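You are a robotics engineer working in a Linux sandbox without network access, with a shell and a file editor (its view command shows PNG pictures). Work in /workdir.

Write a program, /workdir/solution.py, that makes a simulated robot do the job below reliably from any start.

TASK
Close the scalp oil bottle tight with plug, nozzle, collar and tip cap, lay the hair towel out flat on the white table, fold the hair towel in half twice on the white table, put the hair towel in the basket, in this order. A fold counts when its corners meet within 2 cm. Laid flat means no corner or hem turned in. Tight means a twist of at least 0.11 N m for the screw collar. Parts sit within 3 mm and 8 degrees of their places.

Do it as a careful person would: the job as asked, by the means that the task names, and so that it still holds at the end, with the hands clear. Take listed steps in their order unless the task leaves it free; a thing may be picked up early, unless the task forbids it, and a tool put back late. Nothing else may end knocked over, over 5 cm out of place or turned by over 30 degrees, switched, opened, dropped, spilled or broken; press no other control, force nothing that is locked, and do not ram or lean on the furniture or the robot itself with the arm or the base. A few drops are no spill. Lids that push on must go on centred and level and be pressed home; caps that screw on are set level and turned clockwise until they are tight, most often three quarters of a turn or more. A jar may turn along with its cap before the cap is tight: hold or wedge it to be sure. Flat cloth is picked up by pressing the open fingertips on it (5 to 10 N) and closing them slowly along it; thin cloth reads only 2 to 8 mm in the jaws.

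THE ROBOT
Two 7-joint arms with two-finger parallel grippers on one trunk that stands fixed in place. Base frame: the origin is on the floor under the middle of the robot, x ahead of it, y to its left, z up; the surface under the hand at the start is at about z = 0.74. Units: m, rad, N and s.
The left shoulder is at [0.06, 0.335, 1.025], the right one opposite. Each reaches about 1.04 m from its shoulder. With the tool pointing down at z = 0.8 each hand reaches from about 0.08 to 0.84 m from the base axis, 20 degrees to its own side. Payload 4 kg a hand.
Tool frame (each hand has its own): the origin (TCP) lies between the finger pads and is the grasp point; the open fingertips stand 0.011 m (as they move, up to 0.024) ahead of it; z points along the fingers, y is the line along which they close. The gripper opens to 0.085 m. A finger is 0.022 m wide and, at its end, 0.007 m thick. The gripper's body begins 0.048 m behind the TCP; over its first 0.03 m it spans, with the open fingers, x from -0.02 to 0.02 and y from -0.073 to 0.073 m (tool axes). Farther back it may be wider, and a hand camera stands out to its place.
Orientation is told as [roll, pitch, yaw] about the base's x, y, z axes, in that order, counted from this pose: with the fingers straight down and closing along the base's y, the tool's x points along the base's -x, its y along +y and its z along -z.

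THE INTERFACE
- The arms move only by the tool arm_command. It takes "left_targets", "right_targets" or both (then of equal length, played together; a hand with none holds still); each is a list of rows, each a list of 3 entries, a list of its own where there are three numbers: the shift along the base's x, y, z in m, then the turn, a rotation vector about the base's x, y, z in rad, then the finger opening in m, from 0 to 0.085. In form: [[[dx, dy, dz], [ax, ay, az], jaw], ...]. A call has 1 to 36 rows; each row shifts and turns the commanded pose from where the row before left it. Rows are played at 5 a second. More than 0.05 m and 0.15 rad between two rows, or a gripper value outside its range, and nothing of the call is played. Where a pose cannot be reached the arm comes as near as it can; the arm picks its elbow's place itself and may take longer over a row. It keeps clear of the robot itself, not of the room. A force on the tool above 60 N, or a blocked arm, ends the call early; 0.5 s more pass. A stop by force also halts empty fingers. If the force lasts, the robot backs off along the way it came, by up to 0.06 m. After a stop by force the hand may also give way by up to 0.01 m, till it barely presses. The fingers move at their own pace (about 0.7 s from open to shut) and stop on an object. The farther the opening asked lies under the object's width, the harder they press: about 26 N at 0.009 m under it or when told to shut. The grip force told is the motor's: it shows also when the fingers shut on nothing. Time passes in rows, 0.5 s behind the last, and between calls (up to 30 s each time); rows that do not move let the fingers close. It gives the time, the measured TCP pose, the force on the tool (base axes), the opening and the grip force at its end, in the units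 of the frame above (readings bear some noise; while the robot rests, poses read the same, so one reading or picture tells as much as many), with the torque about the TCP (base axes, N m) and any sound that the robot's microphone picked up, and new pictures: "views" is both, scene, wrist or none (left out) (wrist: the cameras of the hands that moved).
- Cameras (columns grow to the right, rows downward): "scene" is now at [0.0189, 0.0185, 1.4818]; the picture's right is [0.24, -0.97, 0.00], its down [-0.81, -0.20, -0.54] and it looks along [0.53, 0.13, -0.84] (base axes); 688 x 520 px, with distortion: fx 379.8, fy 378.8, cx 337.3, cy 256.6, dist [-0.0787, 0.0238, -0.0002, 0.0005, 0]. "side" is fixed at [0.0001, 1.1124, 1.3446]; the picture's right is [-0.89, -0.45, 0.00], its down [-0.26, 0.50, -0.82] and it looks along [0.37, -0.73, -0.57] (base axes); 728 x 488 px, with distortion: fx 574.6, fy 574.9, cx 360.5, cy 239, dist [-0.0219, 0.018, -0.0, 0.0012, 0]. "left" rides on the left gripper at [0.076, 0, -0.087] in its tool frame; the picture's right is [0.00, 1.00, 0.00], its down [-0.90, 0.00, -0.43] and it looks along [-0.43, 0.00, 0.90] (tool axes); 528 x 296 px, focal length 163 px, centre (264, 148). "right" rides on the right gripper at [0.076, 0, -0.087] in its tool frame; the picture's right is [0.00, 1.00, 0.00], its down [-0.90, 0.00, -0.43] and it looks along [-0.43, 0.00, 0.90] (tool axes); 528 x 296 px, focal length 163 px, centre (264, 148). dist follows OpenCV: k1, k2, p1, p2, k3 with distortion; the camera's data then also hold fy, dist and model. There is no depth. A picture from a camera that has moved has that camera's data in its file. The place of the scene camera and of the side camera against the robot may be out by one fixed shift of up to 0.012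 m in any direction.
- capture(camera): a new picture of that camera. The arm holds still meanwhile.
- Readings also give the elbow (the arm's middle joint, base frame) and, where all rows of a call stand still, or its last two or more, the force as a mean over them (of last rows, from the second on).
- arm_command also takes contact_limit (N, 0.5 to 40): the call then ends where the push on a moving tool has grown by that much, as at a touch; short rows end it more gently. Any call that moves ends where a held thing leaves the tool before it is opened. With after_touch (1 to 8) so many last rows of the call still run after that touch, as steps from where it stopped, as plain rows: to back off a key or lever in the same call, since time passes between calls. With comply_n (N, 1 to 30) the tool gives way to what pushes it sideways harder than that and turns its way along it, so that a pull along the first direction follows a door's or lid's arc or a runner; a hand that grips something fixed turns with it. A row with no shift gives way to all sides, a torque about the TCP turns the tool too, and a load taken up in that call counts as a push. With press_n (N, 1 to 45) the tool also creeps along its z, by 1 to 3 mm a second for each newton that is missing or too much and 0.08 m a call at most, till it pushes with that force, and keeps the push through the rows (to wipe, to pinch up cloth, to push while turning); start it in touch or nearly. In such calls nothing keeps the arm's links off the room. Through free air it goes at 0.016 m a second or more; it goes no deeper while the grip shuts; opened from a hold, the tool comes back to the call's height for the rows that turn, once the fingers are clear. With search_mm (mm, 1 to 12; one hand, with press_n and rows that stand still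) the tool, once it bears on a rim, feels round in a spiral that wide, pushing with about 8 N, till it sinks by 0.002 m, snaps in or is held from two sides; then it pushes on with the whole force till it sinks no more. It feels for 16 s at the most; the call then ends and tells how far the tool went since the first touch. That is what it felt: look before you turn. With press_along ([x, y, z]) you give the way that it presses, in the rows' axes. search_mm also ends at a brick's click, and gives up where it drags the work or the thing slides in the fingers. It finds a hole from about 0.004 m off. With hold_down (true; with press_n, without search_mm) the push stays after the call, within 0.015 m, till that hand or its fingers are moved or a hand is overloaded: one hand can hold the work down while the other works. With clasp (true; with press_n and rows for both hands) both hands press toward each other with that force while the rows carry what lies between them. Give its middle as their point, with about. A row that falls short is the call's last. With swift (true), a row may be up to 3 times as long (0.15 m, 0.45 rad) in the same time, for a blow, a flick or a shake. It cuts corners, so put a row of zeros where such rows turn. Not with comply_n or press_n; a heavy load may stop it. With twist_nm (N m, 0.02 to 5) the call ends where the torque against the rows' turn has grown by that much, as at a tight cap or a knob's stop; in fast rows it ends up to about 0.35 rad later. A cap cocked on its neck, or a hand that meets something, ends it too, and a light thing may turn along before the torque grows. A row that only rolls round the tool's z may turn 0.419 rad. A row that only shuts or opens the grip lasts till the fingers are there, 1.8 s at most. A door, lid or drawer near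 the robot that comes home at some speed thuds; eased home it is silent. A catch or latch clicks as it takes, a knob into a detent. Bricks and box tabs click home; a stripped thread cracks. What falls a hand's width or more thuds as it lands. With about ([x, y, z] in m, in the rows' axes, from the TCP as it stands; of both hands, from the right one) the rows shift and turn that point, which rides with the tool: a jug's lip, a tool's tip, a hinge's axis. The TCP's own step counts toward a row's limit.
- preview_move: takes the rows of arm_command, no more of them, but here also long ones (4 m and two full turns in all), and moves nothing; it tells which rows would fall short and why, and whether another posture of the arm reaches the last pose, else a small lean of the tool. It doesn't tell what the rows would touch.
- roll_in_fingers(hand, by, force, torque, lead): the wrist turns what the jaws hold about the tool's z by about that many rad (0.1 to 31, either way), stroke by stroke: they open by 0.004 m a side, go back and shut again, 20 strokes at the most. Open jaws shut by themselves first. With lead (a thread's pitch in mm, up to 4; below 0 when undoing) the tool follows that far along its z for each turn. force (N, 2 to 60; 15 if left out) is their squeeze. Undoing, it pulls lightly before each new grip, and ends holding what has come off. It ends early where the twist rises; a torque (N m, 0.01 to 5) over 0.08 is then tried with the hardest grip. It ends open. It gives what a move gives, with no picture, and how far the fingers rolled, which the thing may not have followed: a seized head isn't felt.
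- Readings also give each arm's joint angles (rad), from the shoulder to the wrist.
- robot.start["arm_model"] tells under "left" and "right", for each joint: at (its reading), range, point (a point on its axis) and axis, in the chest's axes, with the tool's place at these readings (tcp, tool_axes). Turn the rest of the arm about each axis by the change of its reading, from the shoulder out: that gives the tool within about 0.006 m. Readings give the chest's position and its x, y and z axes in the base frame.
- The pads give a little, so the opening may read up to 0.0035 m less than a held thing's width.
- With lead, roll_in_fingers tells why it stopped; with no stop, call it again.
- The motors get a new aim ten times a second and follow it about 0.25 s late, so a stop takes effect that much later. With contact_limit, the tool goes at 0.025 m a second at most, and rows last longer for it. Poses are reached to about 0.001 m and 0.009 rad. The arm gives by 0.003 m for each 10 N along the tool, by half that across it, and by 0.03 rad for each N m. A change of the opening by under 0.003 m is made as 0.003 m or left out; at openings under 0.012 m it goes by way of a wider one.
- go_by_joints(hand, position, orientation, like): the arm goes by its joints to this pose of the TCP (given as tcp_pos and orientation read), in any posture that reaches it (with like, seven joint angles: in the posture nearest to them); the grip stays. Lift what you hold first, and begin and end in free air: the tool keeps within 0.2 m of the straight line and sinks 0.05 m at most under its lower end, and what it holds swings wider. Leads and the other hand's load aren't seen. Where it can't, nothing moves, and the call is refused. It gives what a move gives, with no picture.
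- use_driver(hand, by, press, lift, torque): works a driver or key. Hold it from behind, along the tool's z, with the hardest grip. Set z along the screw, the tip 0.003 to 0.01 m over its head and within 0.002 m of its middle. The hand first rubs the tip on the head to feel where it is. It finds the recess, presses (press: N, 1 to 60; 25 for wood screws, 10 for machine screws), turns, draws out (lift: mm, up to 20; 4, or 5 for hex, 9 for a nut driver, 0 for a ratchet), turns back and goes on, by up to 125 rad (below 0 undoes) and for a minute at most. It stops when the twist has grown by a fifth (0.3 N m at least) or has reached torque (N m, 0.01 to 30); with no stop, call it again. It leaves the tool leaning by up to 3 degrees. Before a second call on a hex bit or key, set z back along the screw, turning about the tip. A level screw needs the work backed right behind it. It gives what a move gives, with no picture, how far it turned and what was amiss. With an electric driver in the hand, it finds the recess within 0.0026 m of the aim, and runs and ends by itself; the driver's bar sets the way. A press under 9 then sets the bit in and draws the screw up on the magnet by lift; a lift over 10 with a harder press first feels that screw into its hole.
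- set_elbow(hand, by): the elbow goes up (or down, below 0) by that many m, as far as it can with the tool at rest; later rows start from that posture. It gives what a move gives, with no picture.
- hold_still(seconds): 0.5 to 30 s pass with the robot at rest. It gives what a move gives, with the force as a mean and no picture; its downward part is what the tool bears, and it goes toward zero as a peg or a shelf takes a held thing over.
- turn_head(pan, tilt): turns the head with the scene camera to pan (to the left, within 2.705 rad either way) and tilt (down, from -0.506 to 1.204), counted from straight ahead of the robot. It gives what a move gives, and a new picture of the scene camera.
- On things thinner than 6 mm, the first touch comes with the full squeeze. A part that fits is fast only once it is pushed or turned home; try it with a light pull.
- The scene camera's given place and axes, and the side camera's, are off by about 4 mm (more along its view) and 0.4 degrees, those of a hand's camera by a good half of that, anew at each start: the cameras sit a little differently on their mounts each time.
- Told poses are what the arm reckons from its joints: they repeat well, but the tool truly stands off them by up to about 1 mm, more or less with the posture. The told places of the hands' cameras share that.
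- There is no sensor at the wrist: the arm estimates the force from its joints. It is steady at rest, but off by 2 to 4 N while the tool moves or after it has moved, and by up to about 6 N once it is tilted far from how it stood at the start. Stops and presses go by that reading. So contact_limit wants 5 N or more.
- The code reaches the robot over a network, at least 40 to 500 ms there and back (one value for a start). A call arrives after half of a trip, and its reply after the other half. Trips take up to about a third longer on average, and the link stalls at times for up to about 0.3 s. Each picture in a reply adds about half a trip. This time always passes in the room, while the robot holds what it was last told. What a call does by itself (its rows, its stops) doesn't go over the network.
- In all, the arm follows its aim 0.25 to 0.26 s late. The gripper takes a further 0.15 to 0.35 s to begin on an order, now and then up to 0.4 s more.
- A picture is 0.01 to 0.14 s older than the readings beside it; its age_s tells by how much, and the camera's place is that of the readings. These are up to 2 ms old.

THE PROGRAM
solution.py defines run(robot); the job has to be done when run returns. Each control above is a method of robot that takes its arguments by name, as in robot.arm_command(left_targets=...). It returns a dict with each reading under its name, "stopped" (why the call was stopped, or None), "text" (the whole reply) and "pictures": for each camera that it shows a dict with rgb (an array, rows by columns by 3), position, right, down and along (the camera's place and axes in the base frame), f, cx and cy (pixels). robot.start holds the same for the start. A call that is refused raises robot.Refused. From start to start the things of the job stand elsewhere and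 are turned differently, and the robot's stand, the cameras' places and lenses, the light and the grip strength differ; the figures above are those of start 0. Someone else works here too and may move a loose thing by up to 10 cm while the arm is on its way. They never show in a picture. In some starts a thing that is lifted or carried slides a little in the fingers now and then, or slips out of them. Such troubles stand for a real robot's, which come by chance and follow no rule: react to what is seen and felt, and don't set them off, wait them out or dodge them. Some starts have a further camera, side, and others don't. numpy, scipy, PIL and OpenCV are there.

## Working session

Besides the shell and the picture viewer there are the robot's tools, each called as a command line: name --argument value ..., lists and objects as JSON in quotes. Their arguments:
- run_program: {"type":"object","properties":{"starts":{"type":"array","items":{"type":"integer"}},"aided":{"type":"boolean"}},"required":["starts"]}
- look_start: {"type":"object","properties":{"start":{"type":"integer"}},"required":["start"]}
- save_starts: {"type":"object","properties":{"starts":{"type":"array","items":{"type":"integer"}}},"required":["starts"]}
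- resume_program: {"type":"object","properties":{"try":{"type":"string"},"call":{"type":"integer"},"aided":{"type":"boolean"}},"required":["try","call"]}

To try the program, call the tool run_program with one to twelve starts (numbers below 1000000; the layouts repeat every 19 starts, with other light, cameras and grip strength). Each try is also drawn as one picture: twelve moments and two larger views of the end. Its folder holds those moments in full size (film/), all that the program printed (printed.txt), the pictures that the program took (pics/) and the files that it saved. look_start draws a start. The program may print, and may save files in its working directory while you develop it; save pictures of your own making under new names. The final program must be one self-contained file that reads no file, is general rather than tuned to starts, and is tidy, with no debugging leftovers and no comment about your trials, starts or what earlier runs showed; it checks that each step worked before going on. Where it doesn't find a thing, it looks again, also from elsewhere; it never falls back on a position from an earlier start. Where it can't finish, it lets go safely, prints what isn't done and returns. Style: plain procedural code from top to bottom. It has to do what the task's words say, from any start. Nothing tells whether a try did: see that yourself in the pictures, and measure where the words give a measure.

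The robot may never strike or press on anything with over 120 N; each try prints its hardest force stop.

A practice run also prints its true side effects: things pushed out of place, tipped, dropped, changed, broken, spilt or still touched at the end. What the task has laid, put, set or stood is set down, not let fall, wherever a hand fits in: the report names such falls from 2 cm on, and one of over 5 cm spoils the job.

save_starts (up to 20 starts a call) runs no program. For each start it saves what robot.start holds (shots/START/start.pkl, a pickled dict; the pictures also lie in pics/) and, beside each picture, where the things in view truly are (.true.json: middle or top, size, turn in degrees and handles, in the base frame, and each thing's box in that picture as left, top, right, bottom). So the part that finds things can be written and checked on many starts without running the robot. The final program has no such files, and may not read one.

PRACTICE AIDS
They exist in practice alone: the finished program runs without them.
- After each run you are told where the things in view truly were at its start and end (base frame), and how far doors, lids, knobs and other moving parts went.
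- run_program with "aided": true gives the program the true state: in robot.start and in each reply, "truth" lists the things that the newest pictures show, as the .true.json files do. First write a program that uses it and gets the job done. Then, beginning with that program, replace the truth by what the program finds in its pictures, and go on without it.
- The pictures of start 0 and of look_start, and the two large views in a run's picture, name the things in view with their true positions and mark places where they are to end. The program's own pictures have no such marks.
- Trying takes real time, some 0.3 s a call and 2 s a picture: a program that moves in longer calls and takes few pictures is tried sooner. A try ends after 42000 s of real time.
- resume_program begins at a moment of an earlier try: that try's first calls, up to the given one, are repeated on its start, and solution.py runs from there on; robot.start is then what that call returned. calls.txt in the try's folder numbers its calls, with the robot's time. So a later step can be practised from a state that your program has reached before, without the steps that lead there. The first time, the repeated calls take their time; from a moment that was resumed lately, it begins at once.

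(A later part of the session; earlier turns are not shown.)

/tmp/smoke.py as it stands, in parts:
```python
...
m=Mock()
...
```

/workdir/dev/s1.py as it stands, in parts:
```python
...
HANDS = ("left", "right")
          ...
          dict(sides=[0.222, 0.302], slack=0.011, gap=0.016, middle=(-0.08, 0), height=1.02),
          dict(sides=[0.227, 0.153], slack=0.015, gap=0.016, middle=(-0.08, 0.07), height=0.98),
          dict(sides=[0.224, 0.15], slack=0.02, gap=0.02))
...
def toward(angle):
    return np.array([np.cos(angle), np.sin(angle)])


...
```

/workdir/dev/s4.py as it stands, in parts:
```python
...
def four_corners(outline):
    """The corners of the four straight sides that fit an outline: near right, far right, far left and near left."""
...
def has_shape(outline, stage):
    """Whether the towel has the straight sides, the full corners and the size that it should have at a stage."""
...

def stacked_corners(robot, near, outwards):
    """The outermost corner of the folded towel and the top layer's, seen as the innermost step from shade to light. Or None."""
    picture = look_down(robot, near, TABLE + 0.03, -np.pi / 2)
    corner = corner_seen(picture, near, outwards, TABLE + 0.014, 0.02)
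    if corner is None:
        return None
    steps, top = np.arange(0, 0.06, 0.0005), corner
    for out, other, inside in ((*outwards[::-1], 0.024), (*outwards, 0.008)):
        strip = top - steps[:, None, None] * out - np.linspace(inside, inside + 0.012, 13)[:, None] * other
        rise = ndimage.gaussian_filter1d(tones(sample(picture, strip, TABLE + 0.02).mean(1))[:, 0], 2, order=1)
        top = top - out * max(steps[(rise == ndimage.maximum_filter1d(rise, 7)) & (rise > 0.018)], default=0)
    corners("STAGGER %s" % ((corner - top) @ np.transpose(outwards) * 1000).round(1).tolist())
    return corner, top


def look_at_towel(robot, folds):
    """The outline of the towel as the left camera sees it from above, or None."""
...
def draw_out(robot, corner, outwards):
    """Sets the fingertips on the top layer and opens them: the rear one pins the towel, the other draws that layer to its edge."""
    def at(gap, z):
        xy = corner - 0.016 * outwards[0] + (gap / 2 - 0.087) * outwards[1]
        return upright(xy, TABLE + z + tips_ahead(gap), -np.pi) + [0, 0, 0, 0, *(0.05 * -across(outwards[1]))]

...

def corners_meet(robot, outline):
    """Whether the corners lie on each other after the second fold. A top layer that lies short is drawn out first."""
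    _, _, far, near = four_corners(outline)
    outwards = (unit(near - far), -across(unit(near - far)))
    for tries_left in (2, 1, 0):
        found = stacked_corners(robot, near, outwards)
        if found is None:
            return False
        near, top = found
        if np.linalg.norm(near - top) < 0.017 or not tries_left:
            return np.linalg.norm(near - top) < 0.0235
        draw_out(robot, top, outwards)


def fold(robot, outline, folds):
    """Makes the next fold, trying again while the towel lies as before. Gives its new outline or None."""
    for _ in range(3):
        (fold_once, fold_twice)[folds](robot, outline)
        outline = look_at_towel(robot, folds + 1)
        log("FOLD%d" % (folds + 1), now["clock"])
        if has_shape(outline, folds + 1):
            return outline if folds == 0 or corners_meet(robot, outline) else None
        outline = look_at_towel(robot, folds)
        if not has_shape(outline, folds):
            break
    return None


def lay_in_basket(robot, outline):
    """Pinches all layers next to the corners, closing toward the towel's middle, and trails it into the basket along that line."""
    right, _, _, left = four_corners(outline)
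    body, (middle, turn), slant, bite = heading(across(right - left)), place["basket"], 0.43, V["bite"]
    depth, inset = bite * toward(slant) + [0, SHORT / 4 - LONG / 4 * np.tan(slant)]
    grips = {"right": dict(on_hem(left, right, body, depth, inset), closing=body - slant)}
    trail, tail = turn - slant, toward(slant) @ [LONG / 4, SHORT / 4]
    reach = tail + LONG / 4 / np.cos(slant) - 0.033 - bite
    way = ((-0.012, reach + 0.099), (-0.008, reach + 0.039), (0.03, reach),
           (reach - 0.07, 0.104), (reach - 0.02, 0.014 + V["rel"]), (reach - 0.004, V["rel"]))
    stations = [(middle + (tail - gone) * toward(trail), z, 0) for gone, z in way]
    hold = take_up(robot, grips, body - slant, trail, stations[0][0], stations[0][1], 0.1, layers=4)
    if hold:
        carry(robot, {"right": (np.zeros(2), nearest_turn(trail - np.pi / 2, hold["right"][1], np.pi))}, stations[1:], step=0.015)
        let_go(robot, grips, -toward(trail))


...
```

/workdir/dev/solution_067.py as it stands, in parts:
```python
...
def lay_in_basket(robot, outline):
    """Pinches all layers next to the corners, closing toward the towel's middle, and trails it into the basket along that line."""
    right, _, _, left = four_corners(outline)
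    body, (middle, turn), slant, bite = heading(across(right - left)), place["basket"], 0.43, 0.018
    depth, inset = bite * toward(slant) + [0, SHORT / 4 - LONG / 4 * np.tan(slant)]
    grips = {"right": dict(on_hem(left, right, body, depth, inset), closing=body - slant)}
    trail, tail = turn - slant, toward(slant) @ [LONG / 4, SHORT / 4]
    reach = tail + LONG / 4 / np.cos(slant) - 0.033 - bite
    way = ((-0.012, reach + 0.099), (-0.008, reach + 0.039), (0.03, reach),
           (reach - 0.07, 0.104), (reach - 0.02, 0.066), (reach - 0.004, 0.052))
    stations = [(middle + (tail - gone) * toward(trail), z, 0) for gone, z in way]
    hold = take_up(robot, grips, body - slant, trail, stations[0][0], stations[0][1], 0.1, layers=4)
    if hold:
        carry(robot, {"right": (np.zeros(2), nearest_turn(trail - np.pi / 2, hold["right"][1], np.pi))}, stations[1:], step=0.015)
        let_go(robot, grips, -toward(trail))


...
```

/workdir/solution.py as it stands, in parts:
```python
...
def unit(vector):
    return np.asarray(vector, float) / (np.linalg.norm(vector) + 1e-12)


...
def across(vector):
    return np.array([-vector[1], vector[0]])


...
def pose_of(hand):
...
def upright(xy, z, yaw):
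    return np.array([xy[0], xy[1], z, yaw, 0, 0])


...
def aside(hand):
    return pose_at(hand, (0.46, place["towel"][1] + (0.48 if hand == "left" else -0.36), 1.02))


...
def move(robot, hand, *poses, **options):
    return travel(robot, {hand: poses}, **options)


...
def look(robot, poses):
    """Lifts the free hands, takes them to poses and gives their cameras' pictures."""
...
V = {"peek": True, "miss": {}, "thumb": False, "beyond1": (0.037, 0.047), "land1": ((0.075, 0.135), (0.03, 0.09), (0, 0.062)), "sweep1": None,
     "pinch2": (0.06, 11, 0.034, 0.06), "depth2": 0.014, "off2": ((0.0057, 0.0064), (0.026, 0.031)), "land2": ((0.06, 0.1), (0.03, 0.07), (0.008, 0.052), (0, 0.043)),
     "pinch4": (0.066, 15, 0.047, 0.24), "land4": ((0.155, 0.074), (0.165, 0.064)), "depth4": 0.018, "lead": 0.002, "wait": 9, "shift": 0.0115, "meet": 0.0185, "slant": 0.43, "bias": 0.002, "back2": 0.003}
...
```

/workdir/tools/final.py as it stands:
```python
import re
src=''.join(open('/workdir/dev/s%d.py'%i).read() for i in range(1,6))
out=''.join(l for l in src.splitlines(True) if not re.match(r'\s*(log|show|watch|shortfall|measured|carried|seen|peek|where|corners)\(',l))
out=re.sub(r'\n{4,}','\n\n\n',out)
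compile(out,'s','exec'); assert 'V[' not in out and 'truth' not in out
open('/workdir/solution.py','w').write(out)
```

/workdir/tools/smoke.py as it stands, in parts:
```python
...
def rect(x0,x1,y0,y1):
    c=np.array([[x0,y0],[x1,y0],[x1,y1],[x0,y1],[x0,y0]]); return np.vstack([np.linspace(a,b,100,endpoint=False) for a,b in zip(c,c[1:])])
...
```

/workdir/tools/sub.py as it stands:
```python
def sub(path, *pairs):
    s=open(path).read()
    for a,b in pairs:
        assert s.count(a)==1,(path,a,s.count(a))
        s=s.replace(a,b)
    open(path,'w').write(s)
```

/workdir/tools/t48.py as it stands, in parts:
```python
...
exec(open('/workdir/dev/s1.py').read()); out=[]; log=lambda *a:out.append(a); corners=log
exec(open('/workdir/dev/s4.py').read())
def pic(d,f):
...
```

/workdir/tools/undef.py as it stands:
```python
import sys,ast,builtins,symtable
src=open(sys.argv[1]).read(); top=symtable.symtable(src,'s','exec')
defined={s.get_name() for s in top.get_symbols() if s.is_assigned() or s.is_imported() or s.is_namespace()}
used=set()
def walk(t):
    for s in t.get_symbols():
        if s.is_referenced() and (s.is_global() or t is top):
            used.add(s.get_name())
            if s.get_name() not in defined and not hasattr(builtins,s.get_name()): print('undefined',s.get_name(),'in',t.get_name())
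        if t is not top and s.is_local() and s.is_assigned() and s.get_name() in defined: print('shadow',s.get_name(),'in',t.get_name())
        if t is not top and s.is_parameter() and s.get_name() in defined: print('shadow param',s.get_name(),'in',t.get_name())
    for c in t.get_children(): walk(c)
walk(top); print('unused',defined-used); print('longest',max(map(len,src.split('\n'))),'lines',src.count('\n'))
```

```bash
cd /workdir; awk '/squeeze 15/{p=1} p' runs/068_start186/log.txt | cut -c1-260 | grep -v "quad\|dish" | head -40; echo; grep -E "SHORT|pinched|STOP" runs/065_start148/log.txt | tail -12 | cut -c1-260
```

```text
STATE squeeze 15 L1 [387, 438] x [2, 4, -2] y [11, 17, 5] z [3, 9, 14, 24] = 17 top 0.775
   look 11 358.7 [[391, 455, 754], [389, 449, 749], [387, 438, 743], [385, 443, 764]] 0.27 top 0.775
   look 12 359.9 [[391, 455, 754], [389, 449, 749], [387, 438, 743], [385, 443, 764]] 0.27 top 0.775
   gaps [-1.  -0.5 -0.5 -0.5] [387.4 456.5]
   STAGGER [-0.0, 16.5] 362.9 [[391, 455, 754], [389, 449, 749], [387, 438, 743], [385, 443, 764]] 0.27 top 0.775
   look 13 365.6 [[391, 455, 754], [389, 449, 749], [387, 438, 743], [385, 443, 764]] 0.27 top 0.775
   look 14 369.2 [[391, 455, 754], [389, 449, 749], [387, 438, 743], [385, 443, 764]] 0.27 top 0.775
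   in basket? 0.2876902502442657
   gaps [-3.  -2.5  0.  -0.5] [388.4 454.1]
SHORT 378.2 right [0.396, 0.421, 0.787, -2.02, 0.17, -0.34] [0.0, -0.002, 0.015, -0.004, 0.012, -0.006] [1.258, 1.464, 0.799, 0.023, -0.529, 1.377, -0.138] right hand out of reach, approached as far as the arm can: row 4 (row 4: joint 4 at its end (1 is at the
pinched t 379.7 r 3346 r [0.3996, 0.422, 0.7869, -2.0202, 0.1872, -0.3509] F [-2.0, -0.5, -1.8] w 0.0664 0.2 right hand out of reach, approached as far as the arm can: row 3 (row 3: joint 4 at its end (1 is at the shoulder); short by 0.0 m and 0.0 rad)
carry 380.9 [([0.415, 0.408, 0.796, -2.02, 0.301, -0.142], 0.0, [-1.5, -0.9, -1.3])]
   carried 380.9 [[393, 456, 754], [391, 451, 749], [389, 440, 743], [387, 442, 762]] 0.27 top 0.775
MISSED
   look 15 388.1 [[393, 456, 754], [391, 451, 749], [389, 440, 743], [387, 442, 762]] 0.27 top 0.775
   in basket? 0.2879639397027394
   look 16 392.0 [[393, 456, 754], [391, 451, 749], [389, 440, 743], [387, 442, 762]] 0.27 top 0.775
shape? 2 [0.228 0.155 0.222 0.159] 0.009
   look 17 395.6 [[393, 456, 754], [391, 451, 749], [389, 440, 743], [387, 442, 762]] 0.27 top 0.775
   in basket? 0.2879676030429297
   gaps [-3.5 -1.5  0.  -0.5] [391.3 455.7]
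SHORT 403.5 right [0.398, 0.423, 0.787, -2.042, 0.18, -0.353] [-0.002, -0.0, 0.046, -0.004, 0.013, -0.015] [1.274, 1.424, 1.012, 0.033, -0.721, 1.398, -0.155] right hand out of reach, approached as far as the arm can: row 2 (row 2: joint 4 at its end (1 is at 
pinched t 405.0 r 3419 r [0.4023, 0.4232, 0.8171, -2.0421, 0.1994, -0.3648] F [-0.5, -1.9, -1.3] w 0.0664 0.0 right hand out of reach, approached as far as the arm can: row 4 (row 4: joint 4 at its end (1 is at the shoulder); short by 0.0 m and 0.0 rad)
carry 406.9 [([0.415, 0.41, 0.796, -2.043, 0.321, -0.154], 0.0, [-1.0, -1.1, -1.2])]
   carried 406.9 [[393, 456, 754], [391, 451, 749], [389, 440, 743], [387, 442, 762]] 0.27 top 0.775
MISSED
   look 18 414.1 [[393, 456, 754], [391, 451, 749], [389, 440, 743], [387, 442, 762]] 0.27 top 0.775
   in basket? 0.2830000000000004
   look 19 418.4 [[393, 456, 754], [391, 451, 749], [389, 440, 743], [387, 442, 762]] 0.27 top 0.775
shape? 2 [0.228 0.155 0.221 0.158] 0.0088
   look 20 422.0 [[393, 456, 754], [391, 451, 749], [389, 440, 743], [387, 442, 762]] 0.27 top 0.775
   in basket? 0.2879658935414369
   gaps [-3.5 -1.5  0.  -0.5] [392.  455.6]
SHORT 429.2 right [0.399, 0.422, 0.787, -2.047, 0.178, -0.354] [-0.004, 0.0, 0.063, 0.003, 0.025, -0.011] [1.276, 1.403, 1.241, 0.024, -0.955, 1.421, -0.154] right hand out of reach, approached as far as the arm can: row 1 (row 1: joint 4 at its end (1 is at t
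pinched t 430.6 r 3486 r [0.4011, 0.4252, 0.8325, -2.0433, 0.2096, -0.3686] F [-0.7, -2.0, -1.9] w 0.0664 0.0 right hand out of reach, approached as far as the arm can: row 4 (row 4: joint 4 at its end (1 is at the shoulder); short by 0.0 m and 0.0 rad)
carry 432.4 [([0.416, 0.408, 0.795, -2.047, 0.32, -0.152], 0.0, [0.0, -2.1, -1.6])]
   carried 432.4 [[393, 456, 754], [391, 451, 749], [389, 440, 743], [387, 442, 762]] 0.27 top 0.775
MISSED
by joints t 444.5 r 3529 r [0.5427, -0.0895, 1.0796, -3.138, 0.0, 0.0] F [-1.6, -0.4, -2.4] w 0.0853 0.1
   look 21 445.3 [[393, 456, 754], [391, 451, 749], [389, 440, 743], [387, 442, 762]] 0.27 top 0.775

SHORT 590.2 left [0.756, 0.384, 0.795, -2.616, 0.0, -0.0] [-0.001, -0.0, -0.006, -0.002, 0.001, -0.002] [-0.222, 1.26, -0.6, 0.609, 0.581, 1.37, -0.639]
SHORT 590.2 right [0.341, 0.169, 0.795, -2.866, 0.0, -0.0] [-0.001, -0.002, -0.006, 0.0, -0.009, -0.001] [0.986, 0.89, -0.134, 1.346, 0.138, 0.922, -0.88]
STOP 616.7 stopped in row 10 (right hand): the held thing left the tool; the commanded pose is now the measured one stopped in row 10 (right hand): the held thing left the tool; the commanded pose is now the measured one
pinched t 623.8 r 5749 l [0.3773, 0.3109, 0.7672, -1.7241, 0.0029, -0.0268] F [2.4, 0.3, 7.5] w 0.0071 4.2
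pinched t 623.8 r 5749 r [0.359, 0.1081, 0.7644, -2.304, 0.0016, -0.0042] F [0.7, 2.0, 7.1] w 0.0064 16.3
pinched t 667.4 r 6132 l [0.7544, 0.3167, 0.7677, -3.1688, -0.0123, -0.1607] F [-1.6, -2.3, 8.0] w 0.0113 27.5
pinched t 667.4 r 6132 r [0.3627, 0.3276, 0.7681, -3.056, 0.005, -0.0578] F [0.5, -1.2, 8.6] w 0.0048 4.4
SHORT 668.5 left [0.751, 0.319, 0.795, -3.169, -0.004, -0.16] [-0.002, 0.002, -0.006, -0.001, 0.007, 0.007] [-0.382, 1.48, -1.583, 0.979, 1.592, 1.506, -0.572]
SHORT 668.5 right [0.361, 0.326, 0.795, -3.056, 0.036, -0.017] [-0.002, -0.001, -0.006, 0.0, -0.005, -0.002] [1.124, 1.262, -0.084, 0.489, 0.086, 1.356, -1.08]
pinched t 713.2 r 6421 l [0.3395, 0.3325, 0.7669, -1.485, -0.0012, -0.0091] F [2.4, -1.1, 7.8] w 0.0048 27.7
pinched t 713.2 r 6421 r [0.3591, 0.0936, 0.7674, -1.491, 0.0079, -0.0104] F [2.7, -0.4, 8.0] w 0.006 6.3
STOP 734.5 stopped in row 19 (left hand): the force on the tool changed by as much as was asked; the commanded pose now lies on the row's line, as far along as the tool got stopped in row 19 (left hand): the force on the tool changed by as much as was asked; t
```

```bash
cd /workdir; python3 - <<'EOF'
exec(open('tools/sub.py').read())
s=open('dev/s4.py').read()
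a=s.index('def corners_meet(robot, outline):'); b=s.index('def fold(robot, outline, folds):')
s=s[:a]+'''def even_corners(robot, outline):
    """Checks the corners after the second fold and draws out a top layer that lies short. Gives the outline if they meet, or None."""
    for tries_left in (2, 1, 0):
        _, _, far, near = four_corners(outline)
        outwards = (unit(near - far), -across(unit(near - far)))
        top, step = top_corner(robot, near, outwards)
        if not (tries_left and 0.017 < step < 0.035):
            break
        draw_out(robot, top, outwards)
        outline = look_at_towel(robot, 2)
        if not has_shape(outline, 2):
            return None
    return outline if step < 0.0235 else None


'''+s[b:]
open('dev/s4.py','w').write(s)
sub('dev/s4.py',
('''def stacked_corners(robot, near, outwards):
    """The outermost corner of the folded towel and the top layer's, seen as the innermost step from shade to light. Or None."""''',
'''def top_corner(robot, near, outwards):
    """The top layer's corner, seen from close by as the innermost step from shade to light, and how far off the outermost it lies."""'''),
('''    if corner is None:
        return None
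    steps, top''','''    if corner is None:
        return None, np.inf
    steps, top'''),
('''    return corner, top
''','''    return top, np.linalg.norm(top - corner)
'''),
('''return outline if folds == 0 or corners_meet(robot, outline) else None''','''return even_corners(robot, outline) if folds else outline'''),
('0.43, V["bite"]','0.43, 0.021'),
('(reach - 0.02, 0.014 + V["rel"]), (reach - 0.004, V["rel"]))','(reach - 0.02, 0.066), (reach - 0.004, 0.052))'),
('*(0.05 * -across(outwards[1]))]','*(-0.05 * across(outwards[1]))]'))
EOF
python3 tools/final.py; python3 tools/undef.py solution.py; diff dev/solution_067.py solution.py; cd /tmp && python3 /workdir/tools/smoke.py; awk '{ if (length>m) m=length } END {print m}' /workdir/solution.py /workdir/dev/solution_067.py
```

```text
unused {'run'}
longest 135 lines 1224
783,786c783,784
< def corners_meet(robot, outline):
<     """Whether the top layer's corner, seen from close by as the innermost step from shade to light, lies on the outermost one."""
<     _, _, far, near = four_corners(outline)
<     outwards = (unit(near - far), -across(unit(near - far)))
---
> def top_corner(robot, near, outwards):
>     """The top layer's corner, seen from close by as the innermost step from shade to light, and how far off the outermost it lies."""
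790c788
<         return False
---
>         return None, np.inf
796c794
<     return np.linalg.norm(top - corner) < 0.027
---
>     return top, np.linalg.norm(top - corner)
1081a1080,1108
> def draw_out(robot, corner, outwards):
>     """Sets the fingertips on the top layer and opens them: the rear one pins the towel, the other draws that layer to its edge."""
>     def at(gap, z):
>         xy = corner - 0.016 * outwards[0] + (gap / 2 - 0.087) * outwards[1]
>         return upright(xy, TABLE + z + tips_ahead(gap), -np.pi) + [0, 0, 0, 0, *(-0.05 * across(outwards[1]))]
> 
>     move(robot, "left", at(0.018, 0.06), jaw=0.014, step=0.03)
>     move(robot, "left", at(0.018, 0.016), step=0.012)
>     gaps = np.r_[np.arange(0.018, 0.08, 0.004), 0.078, 0.078]
>     poses = [at(gap, 0.016) for gap in (gaps[0], *gaps)]
>     play(robot, {"left": [row(a, b, gap) for a, b, gap in zip(poses, poses[1:], gaps)]})
>     move(robot, "left", at(gaps[-1], 0.035), at(gaps[-1], 0.08), step=0.02)
> 
> 
> def even_corners(robot, outline):
>     """Checks the corners after the second fold and draws out a top layer that lies short. Gives the outline if they meet, or None."""
>     for tries_left in (2, 1, 0):
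>         _, _, far, near = four_corners(outline)
>         outwards = (unit(near - far), -across(unit(near - far)))
>         top, step = top_corner(robot, near, outwards)
>         if not (tries_left and 0.017 < step < 0.035):
>             break
>         draw_out(robot, top, outwards)
>         outline = look_at_towel(robot, 2)
>         if not has_shape(outline, 2):
>             return None
>     return outline if step < 0.0235 else None
> 
> 
1088c1115
<             return outline if folds == 0 or corners_meet(robot, outline) else None
---
>             return even_corners(robot, outline) if folds else outline
1098c1125
<     body, (middle, turn), slant, bite = heading(across(right - left)), place["basket"], 0.43, 0.018
---
>     body, (middle, turn), slant, bite = heading(across(right - left)), place["basket"], 0.43, 0.021
carry True [0.375 0.242 0.93 ]
False -5.2
[0.402 0.168 0.902] [ 0.412 -0.08   0.902]
[0.545 0.174 0.88 ] [0.374 0.174 0.88 ]
True True
None [ 0.46  -0.321  1.02 ]
take out True [ 0.527 -0.276  1.08 ]
135
```

```bash
cd /workdir; cat tools/smoke.py | head -60; grep -h "shape? 2" runs/06[568]_start*/log.txt | head -50
```

```text
# kinematic smoke test of the changed functions, with vision stubbed
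exec(open('/workdir/solution.py').read())
import pickle,json
class Mock:
    class Refused(Exception): pass
    def __init__(s):
        s.start=pickle.load(open('/workdir/shots/134/start.pkl','rb')); s.r={k:v for k,v in s.start.items() if k!='pictures'}; s.w=.006
    def arm_command(s,views=None,**k):
        for h in HANDS:
            rows=k.get(h+'_targets')
            if not rows: continue
            p=np.array(s.r[h+'_tcp_pos'],float); R=Rotation.from_euler('xyz',s.r[h+'_orientation'])
            j=list(s.r[h+'_joint angles']); y0=pose_of(h)[3]-easy_yaw(h,p)
            for d,a,jaw in rows:
                json.dumps([d,a,jaw]); assert np.linalg.norm(d)<=.05 and np.linalg.norm(a)<=.15,(d,a)
                e=easy_yaw(h,p); p=p+d; R=Rotation.from_rotvec(a)*R; y0+=a[2]-(easy_yaw(h,p)-e)
            j[6]=y0*(-1 if h=='left' else 1); j[1]=.4; j[2]=0
            s.r.update({h+'_tcp_pos':p.tolist(),h+'_orientation':R.as_euler('xyz').tolist(),h+'_width':max(jaw,s.w),h+'_joint angles':j})
        s.r.update(stopped=None,text='snap rose to the torque'); return dict(s.r,pictures=s.start['pictures'] if views=='wrist' else {})
    def roll_in_fingers(s,**k): return dict(s.r)
Mock.capture=lambda s,camera:dict(s.r,pictures=s.start["pictures"]); Mock.go_by_joints=lambda s,**k:dict(s.r); m=Mock()
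if "V" in globals(): V.update(peek=False,stows=0,cycle=False,order="ABEDA",kind="A",bite=.018)
for h in HANDS: whites[h],mounts[h]=table_colour(m.start['pictures'][h]['rgb']),np.zeros(3)
note(m.start); b=np.array([.495,-.288]); place.update(edge=.305,basket=(b,0.),towel=b+[.06,.327],tray=(np.array([.436,.371]),0.),heap=np.array([[.5,.1]]*30),yaw=-5.2,bottle=np.array([.496,.367]),plug=np.array([.43,.4]),nozzle=None,collar=None,cap=None)
corner_seen=lambda p,g,*a:g
def rect(x0,x1,y0,y1):
    c=np.array([[x0,y0],[x1,y0],[x1,y1],[x0,y1],[x0,y0]]); return np.vstack([np.linspace(a,b,100,endpoint=False) for a,b in zip(c,c[1:])])
_loc=locate; locate=lambda r,n:-5.2; m.w=.042; print('carry',carry_bottle(m,'bottle',np.array([.375,.242])),tcp('left').round(3)); print(top_is(m,'bottle'),clear_yaw('plug')); 
m.w=.006; look(m,{h:aside(h) for h in HANDS}); fold_once(m,rect(.33,.78,-.11,.19)); print(tcp('left').round(3),tcp('right').round(3))
fold_twice(m,rect(.35,.575,-.11,.19)); print(tcp('left').round(3),tcp('right').round(3))
m.w=.013; o=rect(.35,.575,.04,.195); print(has_shape(o,2),has_shape(o,3)); print(stow(m,o),tcp('right').round(3)); hands_off(m)
look(m,{h:aside(h) for h in HANDS}); m.w=.006; print('take out',take_out(m,rect(.38,.6,-.36,-.21)),tcp('right').round(3))
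shape? 2 [0.231 0.151 0.22  0.156] 0.0065
shape? 2 [0.227 0.154 0.217 0.15 ] 0.0096
shape? 2 [0.225 0.153 0.219 0.152] 0.009
shape? 2 [0.229 0.154 0.219 0.15 ] 0.0105
shape? 2 [0.23  0.154 0.22  0.151] 0.0094
shape? 2 [0.234 0.153 0.222 0.157] 0.0082
shape? 2 [0.233 0.154 0.218 0.153] 0.007
shape? 2 [0.232 0.154 0.219 0.153] 0.007
shape? 2 [0.237 0.155 0.218 0.154] 0.0081
shape? 2 [0.237 0.155 0.215 0.155] 0.009
shape? 2 [0.232 0.151 0.225 0.153] 0.0097
shape? 2 [0.23  0.153 0.219 0.149] 0.0089
shape? 2 [0.229 0.152 0.22  0.151] 0.0087
shape? 2 [0.235 0.153 0.221 0.152] 0.01
shape? 2 [0.237 0.153 0.219 0.153] 0.0103
shape? 2 [0.228 0.152 0.22  0.154] 0.0048
shape? 2 [0.23  0.152 0.219 0.156] 0.0072
shape? 2 [0.228 0.155 0.225 0.15 ] 0.0132
shape? 2 [0.223 0.155 0.228 0.148] 0.0119
shape? 2 [0.231 0.154 0.223 0.152] 0.0077
shape? 2 [0.231 0.155 0.221 0.152] 0.0074
shape? 2 [0.235 0.149 0.231 0.157] 0.0129
shape? 2 [0.231 0.15  0.222 0.155] 0.0108
shape? 2 [0.234 0.15  0.221 0.155] 0.0092
shape? 2 [0.234 0.15  0.223 0.155] 0.0087
shape? 2 [0.237 0.152 0.217 0.155] 0.0083
shape? 2 [0.231 0.151 0.222 0.156] 0.0089
shape? 2 [0.232 0.153 0.219 0.15 ] 0.0111
shape? 2 [0.226 0.153 0.223 0.146] 0.0125
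shape? 2 [0.233 0.151 0.218 0.152] 0.0105
shape? 2 [0.232 0.153 0.217 0.152] 0.0117
shape? 2 [0.235 0.153 0.223 0.152] 0.0103
shape? 2 [0.234 0.154 0.218 0.149] 0.0091
shape? 2 [0.234 0.155 0.213 0.149] 0.0093
shape? 2 [0.237 0.153 0.214 0.153] 0.0089
shape? 2 [0.236 0.154 0.213 0.153] 0.0084
shape? 2 [0.227 0.151 0.22  0.153] 0.0073
shape? 2 [0.225 0.152 0.217 0.149] 0.0065
shape? 2 [0.224 0.153 0.22  0.149] 0.0082
shape? 2 [0.229 0.152 0.218 0.151] 0.0073
shape? 2 [0.232 0.152 0.215 0.152] 0.0075
shape? 2 [0.234 0.152 0.224 0.15 ] 0.0064
shape? 2 [0.229 0.148 0.221 0.154] 0.0076
shape? 2 [0.227 0.149 0.22  0.152] 0.0089
shape? 2 [0.228 0.15  0.219 0.15 ] 0.0088
shape? 2 [0.233 0.148 0.219 0.153] 0.0082
shape? 2 [0.236 0.149 0.218 0.155] 0.0093
shape? 2 [0.227 0.151 0.207 0.152] 0.0103
shape? 2 [0.226 0.152 0.219 0.154] 0.007
shape? 2 [0.229 0.147 0.221 0.157] 0.0064
```

```bash
cd /workdir; sed -i 's/dict(sides=\[0.227, 0.153\], slack=0.015/dict(sides=[0.225, 0.153], slack=0.015/' dev/s1.py; python3 tools/final.py; cat >> tools/smoke.py <<'EOF'
_tc=top_corner; m.w=0.0; print('top',_tc(m,np.array([.35,.195]),(toward(np.pi),toward(np.pi/2))))
steps_=[.025,.02,.019]; top_corner=lambda r,n,o:(n-[-.005,.015],steps_.pop(0)); look_at_towel=lambda r,f:rect(.35,.575,.04,.195)
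look(m,{h:aside(h) for h in HANDS}); move(m,'left',upright((.35,.12),.833,-np.pi/2)); print('even',even_corners(m,o) is not None,steps_,pose_of('left').round(3))
EOF
cd /tmp && python3 /workdir/tools/smoke.py; cd /workdir; python3 tools/undef.py solution.py; cp solution.py dev/solution_071.py; grep -n "log(\|truth\|V\[" solution.py
```

```text
carry True [0.375 0.242 0.93 ]
False -5.2
[0.402 0.168 0.902] [ 0.412 -0.08   0.902]
[0.545 0.174 0.88 ] [0.374 0.174 0.88 ]
True True
None [ 0.46  -0.321  1.02 ]
take out True [ 0.527 -0.276  1.08 ]
top (array([0.35 , 0.195]), np.float64(0.0))
even True [] [ 0.371  0.132  0.833 -3.142  0.05  -0.   ]
unused {'run'}
longest 135 lines 1224
138:        return -np.sum(np.log(steep + 0.15))
159:    red, green, blue = np.moveaxis(np.log(rgb + 12.0), -1, 0)
```

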